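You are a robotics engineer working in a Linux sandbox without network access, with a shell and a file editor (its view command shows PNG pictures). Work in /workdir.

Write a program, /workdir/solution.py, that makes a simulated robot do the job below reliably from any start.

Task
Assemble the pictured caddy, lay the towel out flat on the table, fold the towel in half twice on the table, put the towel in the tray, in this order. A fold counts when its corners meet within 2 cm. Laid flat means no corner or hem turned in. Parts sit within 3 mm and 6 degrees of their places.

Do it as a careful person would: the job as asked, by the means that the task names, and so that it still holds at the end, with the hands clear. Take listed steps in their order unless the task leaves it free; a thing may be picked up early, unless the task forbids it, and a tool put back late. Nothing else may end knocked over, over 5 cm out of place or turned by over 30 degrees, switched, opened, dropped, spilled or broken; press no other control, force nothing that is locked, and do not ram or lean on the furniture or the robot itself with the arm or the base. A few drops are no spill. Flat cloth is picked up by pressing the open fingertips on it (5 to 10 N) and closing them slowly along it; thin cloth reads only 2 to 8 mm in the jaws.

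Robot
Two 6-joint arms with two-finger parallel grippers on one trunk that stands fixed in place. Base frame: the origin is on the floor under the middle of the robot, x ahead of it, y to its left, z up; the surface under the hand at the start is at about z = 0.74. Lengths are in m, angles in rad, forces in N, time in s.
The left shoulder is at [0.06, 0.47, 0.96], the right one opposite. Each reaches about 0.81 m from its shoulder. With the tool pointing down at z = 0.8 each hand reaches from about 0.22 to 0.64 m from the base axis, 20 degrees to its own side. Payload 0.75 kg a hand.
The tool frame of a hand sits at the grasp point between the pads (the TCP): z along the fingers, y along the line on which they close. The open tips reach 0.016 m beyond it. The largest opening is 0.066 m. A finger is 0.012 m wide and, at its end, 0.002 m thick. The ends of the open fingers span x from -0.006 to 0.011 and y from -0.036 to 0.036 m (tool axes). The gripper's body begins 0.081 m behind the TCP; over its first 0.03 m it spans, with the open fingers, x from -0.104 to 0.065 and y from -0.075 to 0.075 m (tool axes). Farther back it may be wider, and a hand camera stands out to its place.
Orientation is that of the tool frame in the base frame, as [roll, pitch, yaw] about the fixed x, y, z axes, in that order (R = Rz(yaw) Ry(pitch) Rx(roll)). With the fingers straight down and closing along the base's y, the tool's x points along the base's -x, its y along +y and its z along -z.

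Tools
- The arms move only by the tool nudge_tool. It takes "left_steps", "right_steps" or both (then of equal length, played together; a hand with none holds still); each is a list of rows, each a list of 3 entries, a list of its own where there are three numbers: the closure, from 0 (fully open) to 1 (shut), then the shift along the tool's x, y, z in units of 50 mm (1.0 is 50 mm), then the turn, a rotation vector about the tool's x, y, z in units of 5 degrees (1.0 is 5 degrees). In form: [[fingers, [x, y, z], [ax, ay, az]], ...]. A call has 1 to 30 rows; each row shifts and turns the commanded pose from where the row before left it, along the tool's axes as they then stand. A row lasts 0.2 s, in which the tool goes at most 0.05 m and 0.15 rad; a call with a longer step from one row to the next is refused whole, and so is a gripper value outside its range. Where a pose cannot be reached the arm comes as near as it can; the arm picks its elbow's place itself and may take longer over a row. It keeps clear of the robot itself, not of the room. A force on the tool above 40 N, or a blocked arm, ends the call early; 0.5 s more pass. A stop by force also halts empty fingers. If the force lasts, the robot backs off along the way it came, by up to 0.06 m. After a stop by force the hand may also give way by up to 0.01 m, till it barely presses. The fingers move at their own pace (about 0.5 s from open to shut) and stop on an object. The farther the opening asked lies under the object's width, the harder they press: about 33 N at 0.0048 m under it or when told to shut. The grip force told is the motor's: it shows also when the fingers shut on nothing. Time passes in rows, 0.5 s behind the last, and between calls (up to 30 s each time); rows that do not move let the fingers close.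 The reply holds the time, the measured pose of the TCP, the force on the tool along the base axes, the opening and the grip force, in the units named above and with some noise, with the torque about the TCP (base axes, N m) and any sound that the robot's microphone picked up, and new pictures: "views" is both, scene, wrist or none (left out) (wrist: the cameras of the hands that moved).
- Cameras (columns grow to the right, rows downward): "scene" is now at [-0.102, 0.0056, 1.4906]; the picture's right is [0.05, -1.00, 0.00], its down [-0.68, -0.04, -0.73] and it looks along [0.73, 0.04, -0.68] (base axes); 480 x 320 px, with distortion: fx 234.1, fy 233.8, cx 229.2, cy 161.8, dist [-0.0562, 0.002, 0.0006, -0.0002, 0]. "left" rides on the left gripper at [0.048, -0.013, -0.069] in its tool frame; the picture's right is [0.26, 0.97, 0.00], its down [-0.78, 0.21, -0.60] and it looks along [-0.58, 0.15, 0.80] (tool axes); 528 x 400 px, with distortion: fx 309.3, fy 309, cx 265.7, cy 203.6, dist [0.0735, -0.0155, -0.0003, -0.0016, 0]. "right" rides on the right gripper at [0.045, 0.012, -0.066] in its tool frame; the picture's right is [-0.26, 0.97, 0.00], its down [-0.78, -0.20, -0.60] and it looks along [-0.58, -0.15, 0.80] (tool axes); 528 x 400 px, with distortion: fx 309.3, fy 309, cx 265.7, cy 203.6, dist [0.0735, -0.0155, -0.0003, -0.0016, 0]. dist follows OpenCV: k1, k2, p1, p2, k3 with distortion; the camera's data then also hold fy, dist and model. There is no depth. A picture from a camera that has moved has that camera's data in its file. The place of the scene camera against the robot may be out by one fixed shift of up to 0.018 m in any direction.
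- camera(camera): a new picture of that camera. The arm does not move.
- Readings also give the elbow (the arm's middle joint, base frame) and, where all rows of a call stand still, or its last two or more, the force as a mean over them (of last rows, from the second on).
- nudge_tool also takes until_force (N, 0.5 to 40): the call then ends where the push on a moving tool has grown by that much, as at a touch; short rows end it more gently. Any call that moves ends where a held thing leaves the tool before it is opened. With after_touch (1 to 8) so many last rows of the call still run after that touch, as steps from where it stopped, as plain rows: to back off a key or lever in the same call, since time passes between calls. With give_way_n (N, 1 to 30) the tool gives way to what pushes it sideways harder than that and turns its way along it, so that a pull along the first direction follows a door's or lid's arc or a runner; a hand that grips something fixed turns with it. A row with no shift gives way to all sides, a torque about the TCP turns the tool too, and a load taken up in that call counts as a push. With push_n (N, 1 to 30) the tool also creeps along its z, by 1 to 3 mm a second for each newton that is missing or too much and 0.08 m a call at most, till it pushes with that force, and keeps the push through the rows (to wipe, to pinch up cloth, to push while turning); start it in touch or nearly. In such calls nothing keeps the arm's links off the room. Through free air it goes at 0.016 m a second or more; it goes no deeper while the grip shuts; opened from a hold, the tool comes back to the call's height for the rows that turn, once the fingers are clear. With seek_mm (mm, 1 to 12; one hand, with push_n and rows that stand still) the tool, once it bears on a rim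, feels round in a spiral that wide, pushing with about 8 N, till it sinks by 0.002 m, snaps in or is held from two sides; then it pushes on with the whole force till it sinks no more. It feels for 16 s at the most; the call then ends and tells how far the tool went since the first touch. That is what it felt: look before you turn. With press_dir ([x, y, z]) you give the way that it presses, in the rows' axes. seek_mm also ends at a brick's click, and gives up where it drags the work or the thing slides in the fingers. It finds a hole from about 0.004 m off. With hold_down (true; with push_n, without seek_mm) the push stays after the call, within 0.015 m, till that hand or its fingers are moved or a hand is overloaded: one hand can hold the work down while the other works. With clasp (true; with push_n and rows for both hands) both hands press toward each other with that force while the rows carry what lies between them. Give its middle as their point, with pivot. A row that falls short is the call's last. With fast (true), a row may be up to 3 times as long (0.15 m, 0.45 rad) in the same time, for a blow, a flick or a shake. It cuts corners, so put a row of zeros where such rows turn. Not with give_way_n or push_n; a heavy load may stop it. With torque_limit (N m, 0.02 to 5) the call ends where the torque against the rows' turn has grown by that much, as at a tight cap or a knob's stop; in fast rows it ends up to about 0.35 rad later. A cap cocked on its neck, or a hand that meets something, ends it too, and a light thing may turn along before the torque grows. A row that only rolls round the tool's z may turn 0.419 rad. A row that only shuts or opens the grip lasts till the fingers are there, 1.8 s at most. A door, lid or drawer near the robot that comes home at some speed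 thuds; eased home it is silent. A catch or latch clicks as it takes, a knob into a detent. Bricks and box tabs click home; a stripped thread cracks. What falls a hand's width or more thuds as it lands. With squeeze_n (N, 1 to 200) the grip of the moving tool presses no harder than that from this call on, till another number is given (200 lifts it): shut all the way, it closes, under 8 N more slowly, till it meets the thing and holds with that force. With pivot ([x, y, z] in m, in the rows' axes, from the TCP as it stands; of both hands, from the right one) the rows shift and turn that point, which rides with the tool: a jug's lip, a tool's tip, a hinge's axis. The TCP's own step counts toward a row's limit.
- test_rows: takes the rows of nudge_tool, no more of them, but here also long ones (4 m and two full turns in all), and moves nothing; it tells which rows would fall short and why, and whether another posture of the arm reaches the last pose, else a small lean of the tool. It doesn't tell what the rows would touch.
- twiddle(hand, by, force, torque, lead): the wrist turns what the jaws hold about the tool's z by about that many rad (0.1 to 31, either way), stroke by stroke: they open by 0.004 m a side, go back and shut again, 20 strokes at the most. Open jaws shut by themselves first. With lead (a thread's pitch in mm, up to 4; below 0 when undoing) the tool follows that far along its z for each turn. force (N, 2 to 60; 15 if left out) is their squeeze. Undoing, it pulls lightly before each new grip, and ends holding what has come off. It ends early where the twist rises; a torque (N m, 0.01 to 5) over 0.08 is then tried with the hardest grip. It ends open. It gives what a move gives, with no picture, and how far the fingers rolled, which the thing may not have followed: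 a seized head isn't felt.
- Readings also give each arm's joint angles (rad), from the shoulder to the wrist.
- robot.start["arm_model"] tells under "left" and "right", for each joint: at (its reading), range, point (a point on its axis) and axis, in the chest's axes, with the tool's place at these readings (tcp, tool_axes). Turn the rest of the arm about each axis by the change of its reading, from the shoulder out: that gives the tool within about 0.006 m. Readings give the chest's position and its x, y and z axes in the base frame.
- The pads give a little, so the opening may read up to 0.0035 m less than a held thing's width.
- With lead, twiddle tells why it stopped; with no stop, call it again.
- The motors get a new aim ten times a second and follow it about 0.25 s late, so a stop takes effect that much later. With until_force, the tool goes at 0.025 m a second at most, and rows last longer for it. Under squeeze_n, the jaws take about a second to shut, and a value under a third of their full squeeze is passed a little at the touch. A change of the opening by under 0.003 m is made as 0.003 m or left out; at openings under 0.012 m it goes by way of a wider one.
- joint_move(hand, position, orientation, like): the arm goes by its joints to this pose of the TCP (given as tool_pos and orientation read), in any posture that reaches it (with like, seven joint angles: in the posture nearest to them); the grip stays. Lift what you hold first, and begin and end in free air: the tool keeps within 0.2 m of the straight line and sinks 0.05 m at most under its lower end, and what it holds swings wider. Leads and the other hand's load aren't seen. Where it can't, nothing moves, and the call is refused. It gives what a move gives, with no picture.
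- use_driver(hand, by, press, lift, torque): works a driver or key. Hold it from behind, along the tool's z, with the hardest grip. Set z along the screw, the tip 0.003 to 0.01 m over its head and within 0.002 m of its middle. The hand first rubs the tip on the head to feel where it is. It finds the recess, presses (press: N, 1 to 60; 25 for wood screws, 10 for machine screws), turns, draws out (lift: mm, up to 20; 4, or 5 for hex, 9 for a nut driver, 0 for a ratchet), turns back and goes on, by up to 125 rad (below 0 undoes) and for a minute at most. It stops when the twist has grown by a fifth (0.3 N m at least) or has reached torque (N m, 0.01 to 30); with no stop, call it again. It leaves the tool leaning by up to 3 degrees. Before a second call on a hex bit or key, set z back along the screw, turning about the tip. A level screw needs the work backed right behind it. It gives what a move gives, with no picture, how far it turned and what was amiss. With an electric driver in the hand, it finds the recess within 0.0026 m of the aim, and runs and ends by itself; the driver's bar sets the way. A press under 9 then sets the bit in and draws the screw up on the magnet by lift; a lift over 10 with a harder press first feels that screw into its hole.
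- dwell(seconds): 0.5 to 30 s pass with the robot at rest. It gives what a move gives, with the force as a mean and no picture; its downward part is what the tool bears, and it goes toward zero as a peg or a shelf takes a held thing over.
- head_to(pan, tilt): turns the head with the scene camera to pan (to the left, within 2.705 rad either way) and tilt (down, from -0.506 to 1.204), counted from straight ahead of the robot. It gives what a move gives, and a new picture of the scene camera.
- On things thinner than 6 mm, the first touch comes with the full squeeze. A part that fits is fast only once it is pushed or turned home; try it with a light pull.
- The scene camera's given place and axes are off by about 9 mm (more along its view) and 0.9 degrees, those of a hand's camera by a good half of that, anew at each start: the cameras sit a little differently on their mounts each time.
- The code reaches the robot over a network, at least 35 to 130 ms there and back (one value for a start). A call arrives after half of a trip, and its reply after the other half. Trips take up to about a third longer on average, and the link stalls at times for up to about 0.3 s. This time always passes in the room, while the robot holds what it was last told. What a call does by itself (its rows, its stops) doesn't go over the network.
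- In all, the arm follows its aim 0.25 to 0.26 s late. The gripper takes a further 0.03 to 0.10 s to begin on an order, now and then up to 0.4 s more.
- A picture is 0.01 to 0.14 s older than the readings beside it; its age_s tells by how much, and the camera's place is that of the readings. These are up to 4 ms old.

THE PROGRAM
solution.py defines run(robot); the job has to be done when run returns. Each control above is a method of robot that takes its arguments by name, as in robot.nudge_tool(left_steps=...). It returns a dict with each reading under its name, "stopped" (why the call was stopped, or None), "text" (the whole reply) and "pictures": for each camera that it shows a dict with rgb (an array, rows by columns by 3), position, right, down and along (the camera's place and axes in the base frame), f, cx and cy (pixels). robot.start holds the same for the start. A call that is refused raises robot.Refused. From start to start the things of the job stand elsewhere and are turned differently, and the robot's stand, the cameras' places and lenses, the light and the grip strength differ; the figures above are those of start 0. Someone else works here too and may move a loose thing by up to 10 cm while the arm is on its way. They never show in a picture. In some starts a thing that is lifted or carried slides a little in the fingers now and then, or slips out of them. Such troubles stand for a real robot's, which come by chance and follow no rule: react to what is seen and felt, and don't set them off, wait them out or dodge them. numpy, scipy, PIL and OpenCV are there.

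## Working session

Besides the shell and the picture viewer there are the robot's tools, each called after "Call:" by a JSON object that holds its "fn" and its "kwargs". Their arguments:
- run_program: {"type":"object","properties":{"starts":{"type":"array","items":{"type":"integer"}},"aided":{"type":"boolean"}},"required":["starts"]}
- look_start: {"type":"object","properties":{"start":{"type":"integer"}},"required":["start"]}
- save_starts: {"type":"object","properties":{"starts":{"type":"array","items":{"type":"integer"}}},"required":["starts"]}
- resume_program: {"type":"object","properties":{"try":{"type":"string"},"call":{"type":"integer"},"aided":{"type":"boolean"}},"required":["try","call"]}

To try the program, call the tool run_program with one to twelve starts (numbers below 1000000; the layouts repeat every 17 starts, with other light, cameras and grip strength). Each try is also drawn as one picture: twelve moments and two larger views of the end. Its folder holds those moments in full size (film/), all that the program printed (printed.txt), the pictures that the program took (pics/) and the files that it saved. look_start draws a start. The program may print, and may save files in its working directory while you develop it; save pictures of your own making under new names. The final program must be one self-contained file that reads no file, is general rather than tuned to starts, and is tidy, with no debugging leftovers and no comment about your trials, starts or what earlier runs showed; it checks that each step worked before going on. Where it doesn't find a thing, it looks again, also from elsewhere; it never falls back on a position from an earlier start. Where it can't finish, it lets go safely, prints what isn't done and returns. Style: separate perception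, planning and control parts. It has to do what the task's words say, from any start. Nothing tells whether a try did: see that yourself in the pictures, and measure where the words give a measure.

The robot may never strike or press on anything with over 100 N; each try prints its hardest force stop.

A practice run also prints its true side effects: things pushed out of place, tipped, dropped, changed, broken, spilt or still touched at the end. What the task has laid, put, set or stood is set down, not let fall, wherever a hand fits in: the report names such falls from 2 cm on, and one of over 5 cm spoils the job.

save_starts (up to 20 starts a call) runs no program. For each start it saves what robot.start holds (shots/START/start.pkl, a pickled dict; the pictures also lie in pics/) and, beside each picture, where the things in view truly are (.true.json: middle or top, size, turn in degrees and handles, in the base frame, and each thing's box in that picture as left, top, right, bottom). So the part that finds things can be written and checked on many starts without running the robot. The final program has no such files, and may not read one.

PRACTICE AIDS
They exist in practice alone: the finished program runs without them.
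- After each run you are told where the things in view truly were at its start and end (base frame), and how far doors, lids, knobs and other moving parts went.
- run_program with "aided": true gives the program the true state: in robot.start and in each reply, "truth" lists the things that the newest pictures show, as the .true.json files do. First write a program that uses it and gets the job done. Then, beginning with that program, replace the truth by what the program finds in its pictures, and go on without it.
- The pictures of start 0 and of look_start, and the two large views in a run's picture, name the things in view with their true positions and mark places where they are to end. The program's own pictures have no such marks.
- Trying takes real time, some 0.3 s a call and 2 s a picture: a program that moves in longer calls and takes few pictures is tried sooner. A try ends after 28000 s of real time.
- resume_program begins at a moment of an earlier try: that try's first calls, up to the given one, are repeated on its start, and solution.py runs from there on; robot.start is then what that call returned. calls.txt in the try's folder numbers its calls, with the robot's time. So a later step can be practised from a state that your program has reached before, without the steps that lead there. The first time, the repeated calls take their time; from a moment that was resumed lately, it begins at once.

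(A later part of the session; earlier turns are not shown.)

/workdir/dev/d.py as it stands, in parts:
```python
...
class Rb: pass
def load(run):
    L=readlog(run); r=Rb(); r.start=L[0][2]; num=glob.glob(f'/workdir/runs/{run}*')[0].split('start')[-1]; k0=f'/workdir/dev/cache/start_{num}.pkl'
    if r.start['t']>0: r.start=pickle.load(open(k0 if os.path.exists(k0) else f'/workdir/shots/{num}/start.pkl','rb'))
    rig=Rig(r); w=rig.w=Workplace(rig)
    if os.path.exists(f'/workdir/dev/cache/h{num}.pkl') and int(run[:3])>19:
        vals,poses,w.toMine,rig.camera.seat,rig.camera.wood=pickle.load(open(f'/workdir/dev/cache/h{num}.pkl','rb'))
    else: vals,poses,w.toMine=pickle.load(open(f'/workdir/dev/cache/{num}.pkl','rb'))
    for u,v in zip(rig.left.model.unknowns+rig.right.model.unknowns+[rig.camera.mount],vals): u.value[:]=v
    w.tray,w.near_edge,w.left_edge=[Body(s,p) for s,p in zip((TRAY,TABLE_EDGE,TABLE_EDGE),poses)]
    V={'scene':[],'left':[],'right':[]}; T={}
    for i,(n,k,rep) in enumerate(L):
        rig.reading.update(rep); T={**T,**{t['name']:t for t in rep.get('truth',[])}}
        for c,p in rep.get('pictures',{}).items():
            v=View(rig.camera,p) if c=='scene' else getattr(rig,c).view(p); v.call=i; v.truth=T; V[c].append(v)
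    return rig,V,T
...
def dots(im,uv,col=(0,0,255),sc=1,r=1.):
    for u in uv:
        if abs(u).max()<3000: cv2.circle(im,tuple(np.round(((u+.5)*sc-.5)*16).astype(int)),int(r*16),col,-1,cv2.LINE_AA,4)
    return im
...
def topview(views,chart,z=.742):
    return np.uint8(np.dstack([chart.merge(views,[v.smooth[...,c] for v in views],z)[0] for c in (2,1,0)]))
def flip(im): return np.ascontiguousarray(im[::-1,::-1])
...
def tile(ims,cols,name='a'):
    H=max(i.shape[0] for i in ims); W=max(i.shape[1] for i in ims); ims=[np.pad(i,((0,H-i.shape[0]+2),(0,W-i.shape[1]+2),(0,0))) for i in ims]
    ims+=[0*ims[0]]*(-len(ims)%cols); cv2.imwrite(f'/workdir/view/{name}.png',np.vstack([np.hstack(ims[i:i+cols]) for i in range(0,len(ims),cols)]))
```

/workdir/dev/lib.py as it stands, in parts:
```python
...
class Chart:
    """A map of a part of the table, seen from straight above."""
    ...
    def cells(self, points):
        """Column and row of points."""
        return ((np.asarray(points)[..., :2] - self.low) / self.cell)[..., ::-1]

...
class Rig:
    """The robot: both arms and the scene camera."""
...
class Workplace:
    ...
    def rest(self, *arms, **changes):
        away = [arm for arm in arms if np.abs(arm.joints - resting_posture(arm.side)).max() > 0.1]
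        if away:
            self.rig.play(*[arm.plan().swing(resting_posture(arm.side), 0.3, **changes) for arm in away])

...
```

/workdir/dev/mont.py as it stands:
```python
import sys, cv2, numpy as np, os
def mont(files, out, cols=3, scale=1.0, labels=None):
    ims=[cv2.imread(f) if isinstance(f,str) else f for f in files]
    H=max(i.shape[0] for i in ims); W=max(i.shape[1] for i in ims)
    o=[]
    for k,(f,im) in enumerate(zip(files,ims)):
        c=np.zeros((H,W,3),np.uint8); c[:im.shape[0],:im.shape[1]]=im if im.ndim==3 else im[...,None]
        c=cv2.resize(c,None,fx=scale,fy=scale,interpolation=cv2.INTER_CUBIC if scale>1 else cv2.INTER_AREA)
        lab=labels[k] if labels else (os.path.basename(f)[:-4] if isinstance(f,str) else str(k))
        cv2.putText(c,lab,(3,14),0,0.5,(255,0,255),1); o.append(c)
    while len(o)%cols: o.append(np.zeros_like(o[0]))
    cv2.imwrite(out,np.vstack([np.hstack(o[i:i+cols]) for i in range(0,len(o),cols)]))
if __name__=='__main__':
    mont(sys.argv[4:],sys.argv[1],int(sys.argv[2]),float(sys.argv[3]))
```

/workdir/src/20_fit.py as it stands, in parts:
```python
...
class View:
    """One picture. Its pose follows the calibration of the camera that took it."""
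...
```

View /workdir/view/a.png

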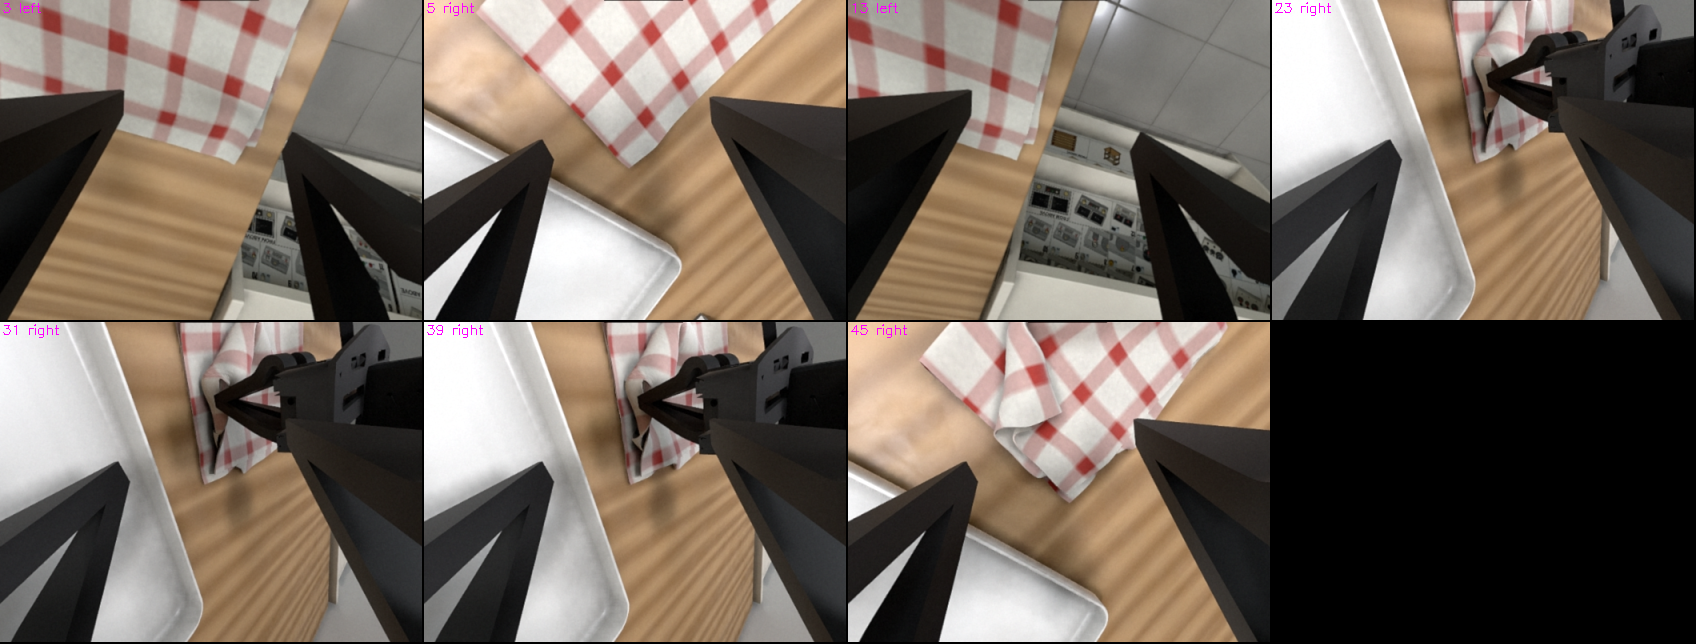

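```bash
cd /workdir
cd dev; cat > t11.py <<'E'
from d import *
ims=[]
for s in range(17):
    st=pickle.load(open(f'/workdir/shots/{s}/start.pkl','rb')); r=Rb(); r.start=st; rig=Rig(r); v=View(rig.camera,st['pictures']['scene'])
    ch=Chart((.2,-.3),(1.0,.65),.004); im=topview([v],ch,.74)
    for x in (.6,.8): dots(im,ch.cells(np.array([[x,y] for y in np.arange(-.3,.65,.02)])),(255,0,0),1,.7)
    for y in (0,.1): dots(im,ch.cells(np.array([[x,y] for x in np.arange(.2,1,.02)])),(255,0,0),1,.7)
    im=flip(im); cv2.putText(im,str(s),(2,14),0,.5,(0,255,255)); ims.append(im)
tile(ims,6)
E
python t11.py; sed -n 1,140p ../src/20_fit.py
```

```text
# ======================================================================================
# Perception: pictures, and fitting shapes of known size to their edges
# ======================================================================================

FINE = 4  # searches that reach no more pixels than this go by any edge, wider ones by colour
WOOD, WHITE = (0.0, 0.0), (-0.2, -0.27)  # colours, counted from that of the table top
TEAL, OLIVE, YELLOW = (-0.95, -0.18), (-0.27, 0.2), (-0.12, 0.11)


def tones(rgb):
    """Per pixel: two log colour ratios, which hardly change with the light, and log brightness."""
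    logs = np.log(rgb + 8)
    return np.dstack([logs[..., 0] - logs[..., 1], logs[..., 1] - logs[..., 2], logs.mean(2)])


def sample(image, pixels):
    pixels = np.asarray(pixels, np.float32)
    return cv2.remap(image, pixels[..., 0], pixels[..., 1], cv2.INTER_LINEAR,
                     borderMode=cv2.BORDER_REPLICATE)


def lookup(mask, pixels, outside=False):
    """The values of a mask at the pixels nearest to the given ones."""
    column, row = np.moveaxis(np.clip(np.round(pixels), -1, 9999).astype(int), -1, 0)
    inside = (column >= 0) & (row >= 0) & (column < mask.shape[1]) & (row < mask.shape[0])
    return np.where(inside, mask[row * inside, column * inside], outside)


def disc(radius):
    return cv2.getStructuringElement(cv2.MORPH_ELLIPSE, (2 * radius + 1, 2 * radius + 1))


def grown(mask, radius):
    return cv2.dilate(mask.astype(np.uint8), disc(radius)) > 0


def shrunk(mask, radius):
    return cv2.erode(mask.astype(np.uint8), disc(radius)) > 0


def fill_hull(image, pixels, value=1):
    hull = cv2.convexHull(np.round(np.clip(pixels, -4000, 4000)).astype(np.int32))
    cv2.fillConvexPoly(image, hull, value)


class Camera:
    """A camera's lens, its colour cast and the error of its mount."""

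    def __init__(self, picture, model=None, joints=None, width=None):
        self.model = model
        self.seat = stated_pose(picture)  # on the tool, or in the room for the scene camera
        self.mount = Unknown(0.02, 0.02, 0.02, 0.012, 0.012, 0.018)
        if model:
            self.seat, self.mount = inverse(model.tool(joints)) @ self.seat, model.mount
        self.focal = np.array([picture["f"], picture["fy"]])
        self.centre = np.array([picture["cx"], picture["cy"]])
        self.distortion = np.array(picture["dist"], float)
        self.wood = np.zeros(3, np.float32)
        self.wood = wood_tone(View(self, picture, joints, width))

    def pose(self):
        return self.seat @ small_pose(self.mount.value)

    def project(self, local):
        x, y = np.moveaxis(local[..., :2] / np.maximum(local[..., 2:], 1e-3), -1, 0)
        k1, k2, p1, p2, _ = self.distortion
        r2 = np.minimum(x * x + y * y, 2.5)
        gain = 1 + k1 * r2 + k2 * r2 * r2
        bent = [x * gain + 2 * p1 * x * y + p2 * (r2 + 2 * x * x),
                y * gain + 2 * p2 * x * y + p1 * (r2 + 2 * y * y)]
        return np.stack(bent, -1) * self.focal + self.centre

    def rays(self, pixels):
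        plain = (np.asarray(pixels, float).reshape(-1, 1, 2) - self.centre) / self.focal
        flat = cv2.undistortPoints(plain, np.eye(3), self.distortion).reshape(-1, 2)
        return unit(np.c_[flat, np.ones(len(flat))])


def stated_pose(picture):
    """The camera's pose as the robot reports it."""
    u, _, v = np.linalg.svd(np.column_stack([picture[k] for k in ("right", "down", "along")]))
    return pose(u @ v, picture["position"])


def finger_lines(camera_side, side):
    """The back, end and inner edge of one finger as its hand's camera sees them: three lines
    in the tool frame, with y counted from the pad."""
    if side == camera_side:
        corner, end, back = [9.8, 2.2, 13.4], [[9.8, 0.9, 13.4], [-0.3, 0.9, 13.9]], [0.193, 0.456, -1]
    else:
        corner, end, back = [8.9, 0.2, 15.3], [[8.9, -0.7, 15.3], [-1.4, -0.7, 15.1]], [0.221, 0.367, -1]
    corner, end, back, inner = np.array(corner), np.array(end), np.array(back), np.array([-0.345, 0.093, -1])
    return [np.array(line) * [1, side, 1] / 1000 for line in
            ([corner + 30 * back, corner + 2 * back], end, [end[1] + 2 * inner, end[1] + 35 * inner])]


class View:
    """One picture. Its pose follows the calibration of the camera that took it."""

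    def __init__(self, camera, picture, joints=None, width=None):
        self.camera, self.joints, self.width = camera, joints, width
        self.rgb = picture["rgb"]
        self.smooth = cv2.GaussianBlur(self.rgb.astype(np.float32), (0, 0), 0.8)
        self.tones = tones(self.smooth) - camera.wood
        if camera.wood.any():
            self.tones[(self.smooth[..., 0] > 248) & (self.smooth[..., 2] > 200), :2] = WHITE  # overexposed
        self.clear = self.unhidden()

    def tool(self):
        return np.eye(4) if self.joints is None else self.camera.model.tool(self.joints)

    def pose(self):
        return self.tool() @ self.camera.pose()

    def eye(self):
        return self.pose()[:3, 3]

    def project(self, points):
        """Pixels of points in the base frame; those behind the camera land far outside."""
        local = apply(inverse(self.pose()), points)
        return np.where(local[..., 2:] > 0.005, self.camera.project(local), -1e4)

    def rays(self, pixels):
        return self.camera.rays(pixels) @ self.pose()[:3, :3].T

    def on_level(self, pixels, z):
        rays, eye = self.rays(pixels), self.eye()
        return eye + rays * ((z - eye[2]) / np.minimum(rays[:, 2:], -1e-6))

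    def unhidden(self):
        """Mask of the pixels that show neither the black arms nor this hand's fingers."""
        value = cv2.GaussianBlur(self.rgb.max(2), (0, 0), 1.0)
        dark = (value < 0.27 * np.percentile(value, 90)) & (self.tones[..., 0] > -0.5)
        hidden = grown(shrunk(dark, 2 if self.joints is None else 5), 2 if self.joints is None else 5)
        hidden = hidden.astype(np.uint8)
        if self.joints is not None:
            for side in (1, -1):
                back, end, inner = finger_lines(np.sign(self.camera.seat[1, 3]), side)
                points = np.vstack([back, end, inner, 2 * back[0] - back[1], 2 * inner[1] - inner[0]])
                fill_hull(hidden, self.project(apply(self.tool(), points + [0, side * self.width / 2, 0])))
```

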